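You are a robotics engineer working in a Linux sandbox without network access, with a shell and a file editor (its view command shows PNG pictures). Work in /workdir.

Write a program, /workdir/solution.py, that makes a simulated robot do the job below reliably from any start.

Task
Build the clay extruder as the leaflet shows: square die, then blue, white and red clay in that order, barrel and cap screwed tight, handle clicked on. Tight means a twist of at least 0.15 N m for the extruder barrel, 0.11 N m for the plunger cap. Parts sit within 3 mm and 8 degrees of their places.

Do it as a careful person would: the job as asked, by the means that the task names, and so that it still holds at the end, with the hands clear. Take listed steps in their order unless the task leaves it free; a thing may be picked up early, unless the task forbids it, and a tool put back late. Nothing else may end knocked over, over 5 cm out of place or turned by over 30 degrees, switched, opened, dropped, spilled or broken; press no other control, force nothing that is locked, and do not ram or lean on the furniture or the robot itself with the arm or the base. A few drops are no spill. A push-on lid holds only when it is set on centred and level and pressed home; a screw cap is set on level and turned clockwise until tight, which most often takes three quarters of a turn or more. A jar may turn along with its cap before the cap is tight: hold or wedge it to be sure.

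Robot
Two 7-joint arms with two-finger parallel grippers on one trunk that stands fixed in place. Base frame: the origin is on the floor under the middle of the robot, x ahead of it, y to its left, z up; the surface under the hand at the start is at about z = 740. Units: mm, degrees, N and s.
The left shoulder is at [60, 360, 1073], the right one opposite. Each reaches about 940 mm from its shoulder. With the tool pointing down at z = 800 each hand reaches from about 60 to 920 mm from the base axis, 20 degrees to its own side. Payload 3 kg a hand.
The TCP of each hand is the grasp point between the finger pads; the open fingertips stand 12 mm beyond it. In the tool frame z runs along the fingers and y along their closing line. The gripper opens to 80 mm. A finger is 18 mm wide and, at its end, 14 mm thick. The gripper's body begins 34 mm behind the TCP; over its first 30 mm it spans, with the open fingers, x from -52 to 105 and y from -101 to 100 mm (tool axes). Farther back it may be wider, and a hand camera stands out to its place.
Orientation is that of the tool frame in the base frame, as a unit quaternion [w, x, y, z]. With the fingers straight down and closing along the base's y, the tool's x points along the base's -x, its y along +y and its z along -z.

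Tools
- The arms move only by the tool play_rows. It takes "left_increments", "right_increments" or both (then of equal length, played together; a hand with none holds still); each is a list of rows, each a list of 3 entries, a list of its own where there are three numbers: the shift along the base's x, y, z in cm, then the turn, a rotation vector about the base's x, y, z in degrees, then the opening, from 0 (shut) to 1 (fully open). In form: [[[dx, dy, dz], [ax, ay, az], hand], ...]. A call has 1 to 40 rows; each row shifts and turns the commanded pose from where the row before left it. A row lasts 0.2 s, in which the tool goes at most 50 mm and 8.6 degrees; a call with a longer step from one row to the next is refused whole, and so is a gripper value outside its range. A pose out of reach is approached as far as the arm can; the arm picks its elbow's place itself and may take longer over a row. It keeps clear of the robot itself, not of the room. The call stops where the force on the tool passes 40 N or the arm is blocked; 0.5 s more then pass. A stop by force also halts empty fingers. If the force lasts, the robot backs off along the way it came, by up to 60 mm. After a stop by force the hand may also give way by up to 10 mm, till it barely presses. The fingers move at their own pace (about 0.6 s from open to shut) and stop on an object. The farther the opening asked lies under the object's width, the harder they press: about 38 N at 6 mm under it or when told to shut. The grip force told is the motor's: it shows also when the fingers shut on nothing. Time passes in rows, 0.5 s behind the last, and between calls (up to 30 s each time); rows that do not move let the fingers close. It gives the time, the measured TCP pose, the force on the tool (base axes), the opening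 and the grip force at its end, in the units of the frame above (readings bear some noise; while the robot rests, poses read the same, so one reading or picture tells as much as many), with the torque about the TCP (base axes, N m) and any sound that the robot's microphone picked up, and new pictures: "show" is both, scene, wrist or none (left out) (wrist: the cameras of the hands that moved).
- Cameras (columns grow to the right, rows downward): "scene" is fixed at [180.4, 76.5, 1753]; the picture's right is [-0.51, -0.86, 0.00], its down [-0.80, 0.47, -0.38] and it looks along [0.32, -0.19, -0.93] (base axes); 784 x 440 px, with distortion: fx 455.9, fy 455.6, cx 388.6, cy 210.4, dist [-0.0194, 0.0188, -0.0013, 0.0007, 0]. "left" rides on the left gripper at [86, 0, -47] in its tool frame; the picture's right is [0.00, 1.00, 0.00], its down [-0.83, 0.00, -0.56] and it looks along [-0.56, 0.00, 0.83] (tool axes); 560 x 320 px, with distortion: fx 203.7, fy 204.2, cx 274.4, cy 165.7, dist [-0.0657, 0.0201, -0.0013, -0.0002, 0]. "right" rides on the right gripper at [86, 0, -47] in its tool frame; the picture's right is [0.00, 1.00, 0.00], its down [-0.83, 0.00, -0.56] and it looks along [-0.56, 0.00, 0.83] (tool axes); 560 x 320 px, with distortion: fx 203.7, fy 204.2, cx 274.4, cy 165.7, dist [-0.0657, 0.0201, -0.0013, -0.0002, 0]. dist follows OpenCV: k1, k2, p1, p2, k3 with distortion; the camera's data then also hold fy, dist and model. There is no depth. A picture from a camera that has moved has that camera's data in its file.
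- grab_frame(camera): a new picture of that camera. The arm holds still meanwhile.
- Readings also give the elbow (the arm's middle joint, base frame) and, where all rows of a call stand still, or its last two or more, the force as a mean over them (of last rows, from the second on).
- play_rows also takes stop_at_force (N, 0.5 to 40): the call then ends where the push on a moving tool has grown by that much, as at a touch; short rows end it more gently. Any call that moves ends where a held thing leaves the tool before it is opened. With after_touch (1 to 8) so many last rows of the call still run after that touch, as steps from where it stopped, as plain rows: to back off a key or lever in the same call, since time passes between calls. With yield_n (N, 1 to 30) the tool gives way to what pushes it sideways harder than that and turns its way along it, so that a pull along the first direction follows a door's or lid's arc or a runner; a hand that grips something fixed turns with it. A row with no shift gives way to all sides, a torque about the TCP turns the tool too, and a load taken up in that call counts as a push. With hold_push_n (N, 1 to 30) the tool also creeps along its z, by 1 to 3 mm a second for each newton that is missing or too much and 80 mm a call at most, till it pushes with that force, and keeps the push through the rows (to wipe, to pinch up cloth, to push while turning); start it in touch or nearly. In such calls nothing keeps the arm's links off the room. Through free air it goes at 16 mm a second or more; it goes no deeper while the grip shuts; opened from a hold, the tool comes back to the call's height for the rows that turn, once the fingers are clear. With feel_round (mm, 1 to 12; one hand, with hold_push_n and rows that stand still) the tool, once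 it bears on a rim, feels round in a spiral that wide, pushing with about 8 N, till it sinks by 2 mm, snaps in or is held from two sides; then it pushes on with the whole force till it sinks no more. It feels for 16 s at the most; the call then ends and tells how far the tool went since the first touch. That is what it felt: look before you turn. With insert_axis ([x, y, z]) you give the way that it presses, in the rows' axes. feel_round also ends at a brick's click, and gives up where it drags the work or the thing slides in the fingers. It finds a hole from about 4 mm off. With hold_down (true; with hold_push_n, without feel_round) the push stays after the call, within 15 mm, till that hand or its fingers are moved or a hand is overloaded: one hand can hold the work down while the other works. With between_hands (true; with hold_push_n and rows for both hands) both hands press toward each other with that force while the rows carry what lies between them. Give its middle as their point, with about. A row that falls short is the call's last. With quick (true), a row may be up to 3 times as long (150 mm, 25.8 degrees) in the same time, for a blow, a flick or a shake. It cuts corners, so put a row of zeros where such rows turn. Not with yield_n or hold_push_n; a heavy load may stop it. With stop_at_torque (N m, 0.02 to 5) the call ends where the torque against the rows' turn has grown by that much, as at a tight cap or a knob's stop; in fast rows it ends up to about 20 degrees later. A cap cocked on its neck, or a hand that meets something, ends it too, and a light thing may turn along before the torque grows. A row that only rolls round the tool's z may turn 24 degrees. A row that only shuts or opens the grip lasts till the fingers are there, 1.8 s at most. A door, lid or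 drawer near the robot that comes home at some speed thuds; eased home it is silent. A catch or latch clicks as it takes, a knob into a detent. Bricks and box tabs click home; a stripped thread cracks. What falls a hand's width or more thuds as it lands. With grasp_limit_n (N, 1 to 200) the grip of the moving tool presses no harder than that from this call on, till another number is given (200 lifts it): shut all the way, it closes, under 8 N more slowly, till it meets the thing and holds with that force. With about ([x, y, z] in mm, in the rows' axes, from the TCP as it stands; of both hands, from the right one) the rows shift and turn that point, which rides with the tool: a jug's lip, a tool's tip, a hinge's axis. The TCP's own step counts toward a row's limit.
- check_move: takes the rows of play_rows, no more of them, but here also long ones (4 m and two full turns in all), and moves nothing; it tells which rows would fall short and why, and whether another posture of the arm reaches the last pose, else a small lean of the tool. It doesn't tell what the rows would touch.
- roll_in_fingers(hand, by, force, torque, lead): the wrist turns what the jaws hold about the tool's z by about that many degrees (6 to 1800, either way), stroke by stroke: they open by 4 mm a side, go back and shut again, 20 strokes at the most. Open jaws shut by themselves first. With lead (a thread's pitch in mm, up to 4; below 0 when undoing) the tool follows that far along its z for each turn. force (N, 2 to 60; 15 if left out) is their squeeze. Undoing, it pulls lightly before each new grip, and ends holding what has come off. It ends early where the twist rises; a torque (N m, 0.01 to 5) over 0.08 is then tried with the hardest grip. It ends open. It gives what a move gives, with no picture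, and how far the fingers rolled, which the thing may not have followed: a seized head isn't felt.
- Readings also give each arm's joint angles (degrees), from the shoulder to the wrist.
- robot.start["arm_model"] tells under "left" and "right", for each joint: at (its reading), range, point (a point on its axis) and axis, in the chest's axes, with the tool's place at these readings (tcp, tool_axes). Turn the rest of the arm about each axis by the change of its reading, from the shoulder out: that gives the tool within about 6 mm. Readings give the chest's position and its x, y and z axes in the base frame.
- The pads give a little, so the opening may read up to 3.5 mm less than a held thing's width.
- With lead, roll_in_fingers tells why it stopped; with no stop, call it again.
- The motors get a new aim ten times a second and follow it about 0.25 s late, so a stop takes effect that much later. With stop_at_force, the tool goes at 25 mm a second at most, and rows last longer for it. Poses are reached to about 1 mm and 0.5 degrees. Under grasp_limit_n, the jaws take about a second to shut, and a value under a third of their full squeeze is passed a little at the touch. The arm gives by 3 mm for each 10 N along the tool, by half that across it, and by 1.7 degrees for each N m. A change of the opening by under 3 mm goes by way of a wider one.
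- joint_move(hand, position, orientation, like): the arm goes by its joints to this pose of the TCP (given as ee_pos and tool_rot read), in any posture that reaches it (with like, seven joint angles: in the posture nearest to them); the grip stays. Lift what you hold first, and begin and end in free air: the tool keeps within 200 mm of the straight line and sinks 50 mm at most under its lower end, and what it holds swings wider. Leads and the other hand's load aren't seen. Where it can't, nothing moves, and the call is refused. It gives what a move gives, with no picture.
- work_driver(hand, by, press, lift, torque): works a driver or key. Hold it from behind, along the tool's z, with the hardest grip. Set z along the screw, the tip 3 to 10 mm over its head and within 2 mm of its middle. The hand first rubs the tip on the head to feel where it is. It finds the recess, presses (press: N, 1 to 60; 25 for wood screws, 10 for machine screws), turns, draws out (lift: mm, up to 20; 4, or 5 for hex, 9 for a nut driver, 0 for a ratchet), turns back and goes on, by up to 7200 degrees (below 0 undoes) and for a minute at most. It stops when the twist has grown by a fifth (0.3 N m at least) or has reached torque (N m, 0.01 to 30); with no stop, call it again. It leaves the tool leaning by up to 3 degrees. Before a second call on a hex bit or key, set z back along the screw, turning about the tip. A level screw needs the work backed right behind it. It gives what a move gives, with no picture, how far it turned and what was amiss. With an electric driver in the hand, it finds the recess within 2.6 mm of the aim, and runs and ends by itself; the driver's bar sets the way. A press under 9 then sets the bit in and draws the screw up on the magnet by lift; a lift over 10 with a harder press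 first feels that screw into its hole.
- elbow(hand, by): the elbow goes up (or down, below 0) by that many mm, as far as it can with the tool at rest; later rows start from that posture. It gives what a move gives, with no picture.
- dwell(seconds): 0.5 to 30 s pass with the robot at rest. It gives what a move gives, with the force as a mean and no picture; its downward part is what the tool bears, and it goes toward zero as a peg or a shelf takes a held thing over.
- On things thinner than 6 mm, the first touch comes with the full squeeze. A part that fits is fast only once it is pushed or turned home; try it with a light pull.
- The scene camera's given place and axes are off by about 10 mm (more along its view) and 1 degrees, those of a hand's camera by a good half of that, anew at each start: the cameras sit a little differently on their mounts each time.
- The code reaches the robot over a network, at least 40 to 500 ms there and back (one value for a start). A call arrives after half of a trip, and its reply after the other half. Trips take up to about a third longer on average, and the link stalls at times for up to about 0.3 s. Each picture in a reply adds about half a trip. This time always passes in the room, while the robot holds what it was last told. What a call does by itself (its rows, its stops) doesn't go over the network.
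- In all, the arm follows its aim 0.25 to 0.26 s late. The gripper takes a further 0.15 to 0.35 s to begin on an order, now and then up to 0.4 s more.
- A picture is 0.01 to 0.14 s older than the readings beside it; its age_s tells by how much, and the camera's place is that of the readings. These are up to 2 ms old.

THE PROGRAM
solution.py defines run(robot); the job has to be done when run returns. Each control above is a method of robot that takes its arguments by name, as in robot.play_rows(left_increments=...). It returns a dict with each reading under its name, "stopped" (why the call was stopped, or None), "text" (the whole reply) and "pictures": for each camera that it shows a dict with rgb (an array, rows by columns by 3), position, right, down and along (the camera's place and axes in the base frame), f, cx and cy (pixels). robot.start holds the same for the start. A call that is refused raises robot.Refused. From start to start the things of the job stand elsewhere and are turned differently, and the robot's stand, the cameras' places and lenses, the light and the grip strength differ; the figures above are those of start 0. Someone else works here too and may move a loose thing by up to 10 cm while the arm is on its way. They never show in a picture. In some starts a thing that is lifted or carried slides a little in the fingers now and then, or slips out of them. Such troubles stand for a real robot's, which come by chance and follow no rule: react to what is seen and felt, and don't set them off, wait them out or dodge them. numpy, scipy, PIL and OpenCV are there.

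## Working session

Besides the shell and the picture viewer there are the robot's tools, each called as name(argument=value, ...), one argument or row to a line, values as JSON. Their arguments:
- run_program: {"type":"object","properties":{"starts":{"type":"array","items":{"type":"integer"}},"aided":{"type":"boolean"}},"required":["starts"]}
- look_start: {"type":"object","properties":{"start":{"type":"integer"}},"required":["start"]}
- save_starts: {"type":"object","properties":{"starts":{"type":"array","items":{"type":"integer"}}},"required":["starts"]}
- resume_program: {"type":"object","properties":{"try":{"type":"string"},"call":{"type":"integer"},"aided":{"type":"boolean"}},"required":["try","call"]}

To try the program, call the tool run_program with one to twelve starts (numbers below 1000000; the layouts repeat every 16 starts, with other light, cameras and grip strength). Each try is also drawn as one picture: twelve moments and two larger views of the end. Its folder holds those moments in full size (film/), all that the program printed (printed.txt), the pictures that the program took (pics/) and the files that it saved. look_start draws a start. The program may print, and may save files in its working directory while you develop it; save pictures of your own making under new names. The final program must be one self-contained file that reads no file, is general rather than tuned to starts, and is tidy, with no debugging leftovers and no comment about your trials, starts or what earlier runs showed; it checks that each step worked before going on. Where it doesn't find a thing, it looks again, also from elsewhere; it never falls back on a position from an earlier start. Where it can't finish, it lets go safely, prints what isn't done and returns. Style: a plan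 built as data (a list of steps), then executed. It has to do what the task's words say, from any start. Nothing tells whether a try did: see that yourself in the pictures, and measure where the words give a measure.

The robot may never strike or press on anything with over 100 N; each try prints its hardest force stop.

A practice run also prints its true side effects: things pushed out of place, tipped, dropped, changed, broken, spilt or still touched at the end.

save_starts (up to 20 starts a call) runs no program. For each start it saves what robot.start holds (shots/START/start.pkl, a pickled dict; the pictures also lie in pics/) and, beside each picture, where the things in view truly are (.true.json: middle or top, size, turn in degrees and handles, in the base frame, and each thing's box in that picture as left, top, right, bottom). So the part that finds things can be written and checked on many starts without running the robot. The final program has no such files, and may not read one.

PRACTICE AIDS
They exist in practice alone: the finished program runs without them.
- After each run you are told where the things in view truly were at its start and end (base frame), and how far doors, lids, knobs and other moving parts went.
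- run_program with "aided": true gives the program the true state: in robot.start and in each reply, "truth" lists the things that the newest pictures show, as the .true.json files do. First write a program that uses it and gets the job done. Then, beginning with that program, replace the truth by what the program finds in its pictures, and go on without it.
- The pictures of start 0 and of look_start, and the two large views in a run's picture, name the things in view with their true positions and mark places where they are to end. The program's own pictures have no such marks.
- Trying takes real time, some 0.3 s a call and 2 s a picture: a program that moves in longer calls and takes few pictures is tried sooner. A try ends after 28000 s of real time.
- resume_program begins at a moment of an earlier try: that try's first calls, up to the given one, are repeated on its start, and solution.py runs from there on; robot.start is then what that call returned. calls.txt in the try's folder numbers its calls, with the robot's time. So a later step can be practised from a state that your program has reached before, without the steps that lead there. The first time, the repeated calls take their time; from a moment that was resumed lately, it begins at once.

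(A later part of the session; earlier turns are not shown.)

```bash
cd /workdir && wc -l src/*.py && ls dev runs | head -120
```

```text
  144 src/a_geometry.py
   83 src/b_things.py
  231 src/c_sight.py
  193 src/d_find.py
  278 src/e_motion.py
  219 src/f_cell.py
  191 src/g_handle.py
  198 src/h_steps.py
   55 src/z_run.py
 1592 total
dev:
base.py
build.sh
cal.py
e1.py
e10.py
e2.py
e3.py
e4.py
e5.py
e6.py
e7.py
e8.py
e9.py
ed.py
lg.sh
m1.py
m2.py
m3.py
m4.py
m5.py
off.py
prep.py
res.py
sol.py
t1.py
t10.py
t11.py
t12.py
t13.py
t14.py
t15.py
t16.py
t17.py
t18.py
t19.py
t2.py
t20.py
t21.py
t22.py
t23.py
t3.py
t4.py
t5.py
t6.py
t7.py
t8.py
t9.py
undefined.py
wrap.py
x1.py

runs:
002_start0
003_start0
004_start0
005_start0
006_start0
007_start0
007_start1
007_start2
007_start3
007_start4
007_start5
007_start6
007_start7
008_start0
009_start0
010_start0
011_start0
012_start7
013_start10
013_start7
014_start10
015_start10
016_start17
016_start18
016_start19
016_start22
016_start25
016_start27
016_start28
016_start31
017_start17
017_start19
017_start23
017_start25
018_start32
018_start47
019_start35
019_start47
020_start34
020_start39
020_start41
020_start47
021_start33
021_start40
021_start45
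021_start46
```

```bash
cd /workdir && cat src/a_geometry.py src/b_things.py src/e_motion.py
```

```text
"""Builds the clay extruder: square die, barrel, blue, white and red clay, cap, handle.

Lengths are in mm, angles in degrees. A pose is a 4 x 4 matrix; a part's own frame has its
origin in the middle of its foot and z along its axis.
"""
from collections.abc import Callable
from contextlib import suppress
from dataclasses import dataclass
from itertools import product

import cv2
import numpy as np
from numpy.linalg import inv, norm
from scipy.optimize import least_squares
from scipy.spatial import ConvexHull, cKDTree
from scipy.spatial.transform import Rotation

# ---------------------------------------------------------------------------- geometry

X, Y, Z = np.eye(3)
DOWN = np.diag([-1.0, 1.0, -1.0, 1.0])


class Failed(Exception):
    """A step did not work and may be tried again."""


class NoWay(Failed):
    """No free way leads to a pose."""


def pose(shift=(0, 0, 0), turn=(0, 0, 0)):
    result = np.eye(4)
    result[:3, :3] = cv2.Rodrigues(np.radians(np.asarray(turn, float)))[0]
    result[:3, 3] = shift
    return result


def spin(angle):
    return pose(turn=angle * Z)


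def raised(place, height):
    return pose(height * Z) @ place


def facing(yaw, pitch=0):
    """The tool pointing down, its camera on the side of -x at yaw 0, and pitched camera down."""
    return spin(yaw) @ pose(turn=-pitch * Y) @ DOWN


def apply(place, points):
    return np.asarray(points, float) @ place[:3, :3].T + place[:3, 3]


def nudged(place, shift=(0, 0, 0), turn=(0, 0, 0), pivot=(0, 0, 0)):
    """The pose turned about one of its own points and shifted, both in the outer axes."""
    middle = apply(place, pivot)
    return pose(middle + shift, turn) @ pose(-middle) @ place


def turn_between(start, end):
    return Rotation.from_matrix(end[:3, :3] @ start[:3, :3].T).as_rotvec(degrees=True)


def swing(start, end):
    """The shortest turn that takes one unit vector to another."""
    axis = np.cross(start, end)
    return axis / max(norm(axis), 1e-9) * np.degrees(np.arctan2(norm(axis), start @ end))


def tilt(place):
    return np.degrees(np.arccos(np.clip(place[2, 2], -1, 1)))


def unit(vector):
    return vector / norm(vector)


def bearing(vector):
    return np.degrees(np.arctan2(vector[1], vector[0]))


def wrapped(angle, period=360):
    return (angle + period / 2) % period - period / 2


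def ramp(value, zero, one):
    return np.clip((value - zero) / (one - zero), 0, 1)


def circle(radius, height, count=48):
    angles = np.arange(count) * 2 * np.pi / count
    return np.c_[radius * np.cos(angles), radius * np.sin(angles), np.full(count, float(height))]


def lattice(xs, ys, zs, pitch=1e9):
    """Points on a box's faces, at most a pitch apart."""
    axes = [np.linspace(a, b, int(np.ceil(abs(b - a) / pitch)) + 1) for a, b in (xs, ys, zs)]
    points = np.array(list(product(*axes)))
    return points[((points == points.min(0)) | (points == points.max(0))).any(1)]


class Piece:
    """A convex piece of a thing. A flat one is a mere mark: it has edges and hides nothing."""

    def __init__(self, corners, colour=None):
        self.corners, self.colour = corners, colour
        self.flat = np.linalg.matrix_rank(corners - corners[0], 1e-6) < 3
        if not self.flat:
            self.planes = np.unique(ConvexHull(corners).equations.round(6), axis=0)

    def holds(self, points):
        return (points @ self.planes[:, :3].T + self.planes[:, 3] <= 0).all(-1)

    def cuts(self, eye, points, margin=0.0, until=1.0):
        """Which of the lines of sight from the eye to the points pass through the piece."""
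        rate = (points - eye) @ self.planes[:, :3].T
        reached = (margin - self.planes[:, :3] @ eye - self.planes[:, 3]) / np.where(rate == 0, 1e-9, rate)
        enters = np.where(rate < 0, reached, 0).max(1)
        return enters < np.minimum(np.where(rate >= 0, reached, np.inf).min(1), until)


def cylinder(radius, foot, top, colour=None, bevel=0.0, place=np.eye(4)):
    rings = [(radius - bevel, foot), (radius, foot + bevel), (radius, top - bevel), (radius - bevel, top)]
    return Piece(apply(place, np.vstack([circle(*ring) for ring in sorted(set(rings))])), colour)


def block(xs, ys, zs, colour=None):
    return Piece(lattice(xs, ys, zs), colour)


def disc(radius, height, colour=None):
    return Piece(circle(radius, height), colour)


def finger(opening, sign):
    """The pad and the shank of one finger, in the tool's frame."""
    def across(near, far):
        return sign * (opening / 2 + near), sign * (opening / 2 + far)
    shank = np.vstack([lattice((-9, 9), across(3, 16), (-6, -6)), lattice((-11, 11), across(8, 30), (-45, -25))])
    return [block((-9, 9), across(0, 14), (-6, 12)), Piece(shank)]


# ---------------------------------------------------------------------------- the things

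LYING = pose(turn=90 * Y)
YAW_STEP = 15
YAWS = np.arange(0, 360, YAW_STEP)


@dataclass(frozen=True, eq=False)
class Grip:
    """A way to hold a part. The hand may turn to the rolls about the z of the pads' frame, and pitch."""
    pads: np.ndarray       # the frame of the pads' middle in the part's
    width: float
    rolls: tuple = tuple(YAWS)
    max_pitch: float = 45
    cost: float = 0

    def tool(self, roll, pitch):
        return self.pads @ facing(roll, pitch) @ pose(-3 * Z)


@dataclass(frozen=True, eq=False)
class Part:
    name: str
    length: float
    pieces: list
    stances: list          # how it may rest: (pose over the table, yaw after which it repeats)
    grips: list
    period: float = 0      # yaw after which it looks the same; 0 for a round part
    two_ended: bool = False
    squeeze: float = 200

    @property
    def solid(self):
        return [piece for piece in self.pieces if not piece.flat]

    @property
    def corners(self):
        return np.vstack([piece.corners for piece in self.solid])

    @property
    def middle(self):
        return self.length / 2 * Z


def slug(colour):
    as_it_lies = Grip(pose((-3, 0, 10), -90 * Y), 19.5, (0, 90, 180, 270), 30)
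    return Part(colour + ' clay', 20, [cylinder(9.4, 0, 19.7, colour, 1.4), disc(9.45, 1.4), disc(9.45, 18.3)],
                [(pose(), 0), (pose(6 * Z), 0), (pose((-10, 0, 9.5)) @ LYING, 180)],
                [Grip(pose(18 * Z), 19), as_it_lies], two_ended=True, squeeze=25)


SQUARE_HOLE = block((-3.7, 3.7), (-3.7, 3.7), (5.6, 5.6))
DIE = Part('square die', 6, [cylinder(12.4, 0, 5.6, 'brass', 0.2), disc(12.3, 5.6), SQUARE_HOLE],
           [(pose(18 * Z), 0), (pose(), 0)],
           [Grip(pose(8.5 * Z), 25, max_pitch=30), Grip(pose(11 * Z), 25, max_pitch=30, cost=1)],
           period=90, two_ended=True)
BARREL = Part('barrel', 105, [cylinder(12.8, 0, 104.7, 'green', 0.5)],
              [(pose(10 * Z), 0), (pose((-52, 0, 13)) @ LYING, 180)], [Grip(pose(93 * Z), 26, max_pitch=60)])
BLUE, WHITE, RED = slug('blue'), slug('white'), slug('red')
CAP = Part('cap', 83, [cylinder(17.9, 0, 18.6, 'teal', 1), cylinder(5.4, 18.6, 69.6, 'steel'),
                       cylinder(7.8, 69.6, 73.8, 'steel'), cylinder(3.4, 73.8, 82, 'steel')],
           [(pose(), 0), (pose((-10, 0, 19), 99 * Y), 360)], [Grip(pose(54 * Z), 10.5, max_pitch=60)])
HANDLE = Part('handle', 20,
              [cylinder(9.7, 0, 19.2, 'black', 1), cylinder(5.6, -34.6, 34.6, 'black', 2, pose(13.6 * Z) @ LYING)],
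              [(pose(), 180)],
              [Grip(pose(15 * Z), 20, (0, 180), 15), Grip(pose(15 * Z), 20, (15, 165, 195, 345), 15, cost=2),
               Grip(pose(17 * Z), 70, (90, 270), cost=2.5)], period=180)
PARTS = [DIE, BARREL, BLUE, WHITE, RED, CAP, HANDLE]

# The stand's frame lies on the table under its cup, with x toward the post.
PLATE = block((-44.6, 54.6), (-49.6, 49.6), (1, 6.4), 'dark')
RIM_HEIGHT = 56.0
RIM = [disc(17.45, RIM_HEIGHT), disc(14.84, RIM_HEIGHT)]
STAND_BODY = [cylinder(22, 33, 47), cylinder(17.4, 47, RIM_HEIGHT - 0.2), block((22, 46), (-13, 13), (6, 53))]

TILE = [block((-37.5, 37.5), (-95, 95), (0, 6))]
BOARD_PEGS = {DIE: np.array([-40, 57, 18]), BARREL: np.array([40, -30, 10])}
BOARD = [block((-75, 75), (-85, 85), (0, 10)), cylinder(10, 10, 30, place=pose((40, -30, 0))),
         *[cylinder(radius, 10, top, place=pose((-40, y, 0))) for y, radius, top in ((57, 6, 18), (0, 13, 24), (-57, 13, 24))]]
LEAFLET = [Piece(np.array([(0.58 * up, side, up) for up in (1.0, 265.0) for side in (-210, 210)]))]
GROUNDS = np.array([0, 6, 10, 18])  # heights of the table, the tile or plate, the board and its pegs


# ---------------------------------------------------------------------------- moving

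FULL_OPENING = 80.0
HAND_POINTS = np.vstack([
    lattice((-19, 19), (-101, 101), (-35, -35), 17), lattice((-27, 27), (-101, 101), (-62, -90), 17),
    lattice((-53, -28), (-20, 20), (-85, -45), 14),                                    # plug
    lattice((74, 92), (-22, 22), (-84, -45), 15), lattice((106, 106), (-22, 22), (-84, -62), 15),    # camera
    lattice((45, 60), (-10, 10), (-80, -58), 15),                                      # its stalk
    lattice((-80, -25), (-75, 75), (-150, -105), 17), circle(48, -100, 18), circle(50, -150, 18),
    circle(55, -200, 18)])
UPRIGHT = np.array([0, 15, 0, 110, 0, 55, 0.0])
BALL = np.vstack([circle(np.sin(a), -np.cos(a), max(1, int(20 * np.sin(a)))) for a in np.radians([0, 20, 40, 60, 85])])


def finger_points(opening):
    points = np.vstack([lattice((-9, 9), (0, 14), (12, 12), 3.5), lattice((-9, 9), (0, 15), (-6, 3), 5),
                        lattice((-10, 10), (5, 23), (-15, -15), 5), lattice((-11, 11), (8, 30), (-25, -25), 5)])
    points[:, 1] += opening / 2
    return np.vstack([points, points * (1, -1, 1)])


def carried(tools, points):
    return points @ tools[:, :3, :3].transpose(0, 2, 1) + tools[:, None, :3, 3]


class Relief:
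    """The heights of all that stands on the table, grown by a narrow, a middling and a wide margin."""
    chart = Chart(*TABLE_CHART, 2)

    def __init__(self, ground, backdrop, wall, things):
        self.wall = wall
        self.heights = np.full(backdrop.shape, ground, np.float32)
        for pieces, place in things:
            for piece in pieces:
                corners, layer = apply(place, piece.corners), np.zeros_like(self.heights)
                cv2.fillConvexPoly(layer, cv2.convexHull(self.chart.cells(corners)), float(corners[:, 2].max()))
                np.maximum(self.heights, layer, out=self.heights)
        self.own = self.heights
        everything = np.maximum(self.heights, backdrop)
        self.heights = np.where(backdrop > ground + UNKNOWN_HEIGHT + 1, everything, self.heights)
        self.for_fingers = np.dstack([self.grown(self.heights, margin) + 1.5 for margin in (2, 6, 12)])
        self.for_body = np.dstack([self.grown(everything, margin) + lift for margin, lift in ((12, 6), (20, 8), (32, 9))])

    def grown(self, heights, margin):
        size = 2 * int(margin / self.chart.pitch) + 1
        return cv2.dilate(heights, cv2.getStructuringElement(cv2.MORPH_ELLIPSE, (size, size)))

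    def room(self, fingers, body, headroom=0.0):
        """For each set of points, how many of the three margins it keeps."""
        def above(layers, points):
            return (points[..., 2:] > self.chart.read(layers, points) + headroom).all(1)
        off_the_wall = body[..., 1].min(1)[:, None] > self.wall + np.array([12, 20, 32])
        return (above(self.for_fingers, fingers) & above(self.for_body, body) & off_the_wall).sum(1)


class Linkage:
    """An arm's kinematics, for many postures at once."""

    def __init__(self, start, side):
        model = start['arm_model'][side]
        chest = np.eye(4)
        chest[:3] = np.c_[np.transpose(start['chest axes']), start['chest position']]
        self.at, self.range = np.array(model['at']), np.array(model['range'])
        self.points, self.axes = apply(chest, model['point']), np.array(model['axis']) @ chest[:3, :3].T
        self.axes /= norm(self.axes, axis=1, keepdims=True)
        self.tool = np.eye(4)
        self.tool[:3] = np.c_[chest[:3, :3] @ np.transpose(model['tool_axes']), apply(chest, model['tcp'])]
        self.screws = np.zeros((7, 4, 4))
        for screw, point, axis in zip(self.screws, self.points, self.axes):
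            screw[:3] = np.c_[np.cross(np.eye(3), axis), np.cross(point, axis)]
        self.inward = -np.sign(self.points[0, 1] * self.axes[5, 1])

    def frames(self, joints):
        """The tool's poses, and the joints' points and axes."""
        moved, points, axes = np.tile(np.eye(4), (len(joints), 1, 1)), [], []
        for angle, screw, point, axis in zip(np.radians(joints - self.at).T, self.screws, self.points, self.axes):
            points.append(moved[:, :3, :3] @ point + moved[:, :3, 3])
            axes.append(moved[:, :3, :3] @ axis)
            angle = angle[:, None, None]
            moved = moved @ (np.eye(4) + np.sin(angle) * screw + (1 - np.cos(angle)) * screw @ screw)
        return moved @ self.tool, np.stack(points, 1), np.stack(axes, 1)

    def solve(self, tools, start=UPRIGHT):
        """Joint angles for the poses, with the third one kept: at 0 the elbow is upright. NaN out of reach."""
        joints, used = np.tile(np.array(start, float), (len(tools), 1)), [0, 1, 3, 4, 5]
        for _ in range(16):
            now, points, axes = self.frames(joints)
            miss = np.c_[(tools - now)[:, :3, 3] / 300, (tools - now)[:, :3, 2]]
            rates = np.concatenate([np.cross(axes, now[:, None, :3, 3] - points) / 300,
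                                    np.cross(axes, now[:, None, :3, 2])], 2)[:, used]
            step = np.linalg.solve(rates @ rates.transpose(0, 2, 1) + 1e-3 * np.eye(5), rates @ miss[..., None])[..., 0]
            joints[:, used] += np.degrees(step) / np.maximum(1, abs(step).max(1, keepdims=True) / 0.4)
        now, _, axes = self.frames(joints)
        roll = np.arctan2((np.cross(now[:, :3, 0], tools[:, :3, 0]) * axes[:, 6]).sum(1),
                          (now[:, :3, 0] * tools[:, :3, 0]).sum(1))
        middle = self.range[6].mean()
        joints[:, 6] = middle + wrapped(joints[:, 6] + np.degrees(roll) - middle)
        joints[norm(miss, axis=1) > 0.005] = np.nan
        return joints

    def strain(self, joints, relief, opening, headroom=0.0, load=None):
        """How awkward each posture is: infinite where a joint is near its end or something is in the way."""
        cost, reached = np.full(len(joints), np.inf), ~np.isnan(joints).any(1)
        joints = joints[reached]
        tools, points, axes = self.frames(joints)
        wrist, inner, forearm = points[:, 5], self.inward * axes[:, 5], -axes[:, 4]
        balls = [(wrist, 52), (wrist + 80 * inner, 50), (wrist + 80 * inner + 80 * forearm, 45),
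                 (wrist + 40 * inner + 160 * forearm, 55), (wrist + 240 * forearm, 60), (points[:, 3], 130)]
        body = [carried(tools, HAND_POINTS)] + [centre[:, None] + radius * BALL for centre, radius in balls]
        fingers = [carried(tools, finger_points(opening))]
        if load is not None:
            body.append(carried(tools, load))
        room = relief.room(np.concatenate(fingers, 1), np.concatenate(body, 1), headroom)
        lean = np.degrees(np.arccos(np.clip(-tools[:, 2, 2], -1, 1)))
        # Left of each limit: the joints' ends, the stretched elbow, the arm across the chest,
        # a sideways lean on a straight wrist, and the lean itself.
        spare = np.c_[np.minimum(joints - self.range[:, 0], self.range[:, 1] - joints) - 7, joints[:, 3] - 38,
                      2 * (51 - joints[:, 0]), np.maximum(abs(joints[:, 5]) - 12, 20 - abs(joints[:, 4])),
                      100 - abs(joints[:, 4]), 52 - lean]
        cost[reached] = np.where(spare.min(1) > 0, np.array([np.inf, 5, 1.5, 0])[room] + (lean / 20) ** 1.5
                                 + 2 * ramp(spare[:, :-2], 20, 0).sum(1), np.inf)
        return cost

    def postures(self, tools, relief, opening, headroom=0.0):
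        """For each pose the least awkward posture, with the elbow upright or to a side, and its strain."""
        best, least = np.tile(UPRIGHT, (len(tools), 1)), np.full(len(tools), np.inf)
        open_ones = tools[:, 2, 2] < -0.6
        hands = [carried(tools[open_ones], points) for points in (finger_points(opening), HAND_POINTS)]
        open_ones[open_ones.copy()] = relief.room(*hands, headroom) > 0
        for third in (0, -22, 22):
            chosen = np.flatnonzero(open_ones & (least > 3))
            joints = self.solve(tools[chosen], UPRIGHT + third * np.eye(7)[2])
            cost = self.strain(joints, relief, opening, headroom) + abs(third) / 12
            better = cost < least[chosen]
            best[chosen[better]], least[chosen[better]] = joints[better], cost[better]
        return best, least


class Arm:
    """One arm with its hand and camera. readings is shared between the arms."""

    def __init__(self, robot, side, readings):
        self.robot, self.side, self.readings = robot, side, readings
        self.linkage = Linkage(robot.start, side)
        self.opening = FULL_OPENING
        self.part = self.held = None       # what it holds, and that part's pose in the tool's frame
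        self.fix = np.zeros(9)
        self.mount = inv(self.tool) @ View(robot.start['pictures'][side], self.tool, FULL_OPENING, self.fix).given

    def read(self, name):
        return np.array(self.readings[f'{self.side}_{name}'], float)

    @property
    def tool(self):
        w, x, y, z = self.read('tool_rot')
        return pose(self.read('ee_pos'), Rotation.from_quat([x, y, z, w]).as_rotvec(degrees=True))

    @property
    def width(self):
        return float(self.read('grip_width'))

    def picture(self):
        return View(self.robot.grab_frame(camera=self.side)['pictures'][self.side], self.tool, self.width, self.fix)

    def strain(self, tools, relief, opening, headroom=0.0):
        return self.linkage.postures(np.array(tools), relief, opening, headroom)[1]

    def route(self, goal, opening, *reliefs):
        """A way to the goal that is free in all the reliefs; the goal need be so in the first alone.

        Gives how far to rise, the postures to swing through, and how far to sink from the last of them.
        """
        tool, joints = self.tool, self.read('joint angles')
        heights = np.arange(min(tool[2, 3], goal[2, 3]), max(tool[2, 3], goal[2, 3], 1090) + 30, 15)
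        rises, sinks = np.maximum(heights - tool[2, 3], 0), np.maximum(heights - goal[2, 3], 0)
        starts = self.linkage.solve(np.array([raised(tool, rise) for rise in rises]), joints)
        starts[:, 6] = joints[6] + wrapped(starts[:, 6] - joints[6])
        posture = self.linkage.postures(goal[None], reliefs[0], opening)[0][0]
        ends = self.linkage.solve(np.array([raised(goal, sink) for sink in sinks]), posture)
        load = apply(self.held, self.part.corners[::6]) if self.part else None
        for arch, k in product((0, 10, 25), range(len(heights))):
            corners = [starts[k], (starts[k] + ends[k]) / 2 - arch * np.eye(7)[1], ends[k]]
            if np.isnan(corners).any():
                continue
            way = np.vstack([np.linspace(a, b, int(abs((b - a) * (3, 3, 2, 3, 1, 1, 0.6)).max() / 2.5) + 2)
                             for a, b in zip(corners, corners[1:])])
            cost = sum(self.linkage.strain(way, relief, max(opening, self.width), 10, load) for relief in reliefs)
            leaving = np.arange(len(way)) < (len(way) / 4 if rises[k] > 100 else 0)
            if np.isfinite(cost[~(leaving & np.logical_and.accumulate(np.isinf(cost)))]).all():
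                return rises[k], corners[1:] if arch else corners[2:], sinks[k]
        return None

    def call(self, control, **arguments):
        reply = getattr(self.robot, control)(**arguments)
        self.readings.update(reply)
        if self.part and self.width < 4:
            name, self.part = self.part.name, None
            raise Failed(f'the {name} slipped out of the fingers')
        return reply

    def play(self, tools, **options):
        rows = [[((b - a)[:3, 3] / 10).tolist(), turn_between(a, b).tolist(), self.opening / FULL_OPENING]
                for a, b in zip([self.tool, *tools], tools)]
        return self.call('play_rows', **{f'{self.side}_increments': rows}, **options)

    def glide(self, goal, step=10.0, **options):
        """Goes straight to a pose nearby."""
        start = self.tool
        shift, turn = (goal - start)[:3, 3], turn_between(start, goal)
        count = int(max(1, min(40, np.ceil(norm(shift) / step)), np.ceil(norm(turn) / 6)))
        return self.play([nudged(start, shift * k / count, turn * k / count) for k in range(1, count + 1)], **options)

    def swing(self, joints, tool=None, halvings=3):
        """Goes to a posture by the joints. With a load, a swing that is refused is tried in halves."""
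        tool = self.linkage.frames(joints[None])[0][0] if tool is None else tool
        x, y, z, w = Rotation.from_matrix(tool[:3, :3]).as_quat()
        try:
            self.unhindered(self.call('joint_move', hand=self.side, position=tool[:3, 3].tolist(),
                                      orientation=[w, x, y, z], like=joints.tolist()))
        except self.robot.Refused:
            if not (self.part and halvings):
                raise
            self.swing((self.read('joint angles') + joints) / 2, None, halvings - 1)
            self.swing(joints, tool, halvings - 1)

    def unhindered(self, reply):
        if reply['stopped']:
            raise Failed(f"the {self.side} arm was stopped: {reply['stopped']}")

    def follow(self, goal, opening, rise, postures, sink):
        if rise > 2:
            self.unhindered(self.glide(raised(self.tool, rise), 25))
        if opening != self.opening:
            self.set_opening(opening)
        for joints in postures[:-1]:
            self.swing(joints)
        self.swing(postures[-1], raised(goal, sink))
        if sink > 2:
            self.unhindered(self.glide(goal, 20))
        if norm((goal - self.tool)[:3, 3]) > 8 or norm(turn_between(self.tool, goal)) > 4:
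            raise Failed(f'the {self.side} arm fell short')

    def settle(self, goal, tolerance, point=(0, 0, 0)):
        """Trims the pose till that point of the tool is right: the joints stick by about a millimetre."""
        for _ in range(8):
            tool = self.tool
            miss, turn = apply(goal, point) - apply(tool, point), turn_between(tool, goal)
            if norm(miss[:2]) < tolerance and abs(miss[2]) < 2 * tolerance and norm(turn) < 1:
                return
            self.glide(nudged(tool, 0.8 * miss, 0.7 * turn, point))

    def lower(self, goal, point=(0, 0, 0), touch=4):
        """Takes that point of the tool down in short, corrected steps. Tells whether it met something."""
        idle = self.read('force')[2]
        for _ in range(25):
            tool = self.tool
            miss = apply(goal, point) - apply(tool, point)
            if miss[2] > -0.6:
                break
            step = nudged(tool, (*0.8 * miss[:2], max(miss[2], -2.5)), 0.5 * turn_between(tool, goal), point)
            if self.glide(step, stop_at_force=touch)['stopped'] or self.read('force')[2] > idle + touch:
                return True
        return False

    def set_opening(self, opening, squeeze=200):
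        self.opening = min(opening, FULL_OPENING)
        self.play([self.tool] * 3, grasp_limit_n=squeeze)

    def shut_on(self, part, width):
        """Shuts the fingers, and tells whether they stop at that width of the part."""
        self.set_opening(0, part.squeeze)
        return abs(self.width + 1 - width) < 3

    def let_go(self, room=17):
        self.part = None
        self.set_opening(self.width + room)
```

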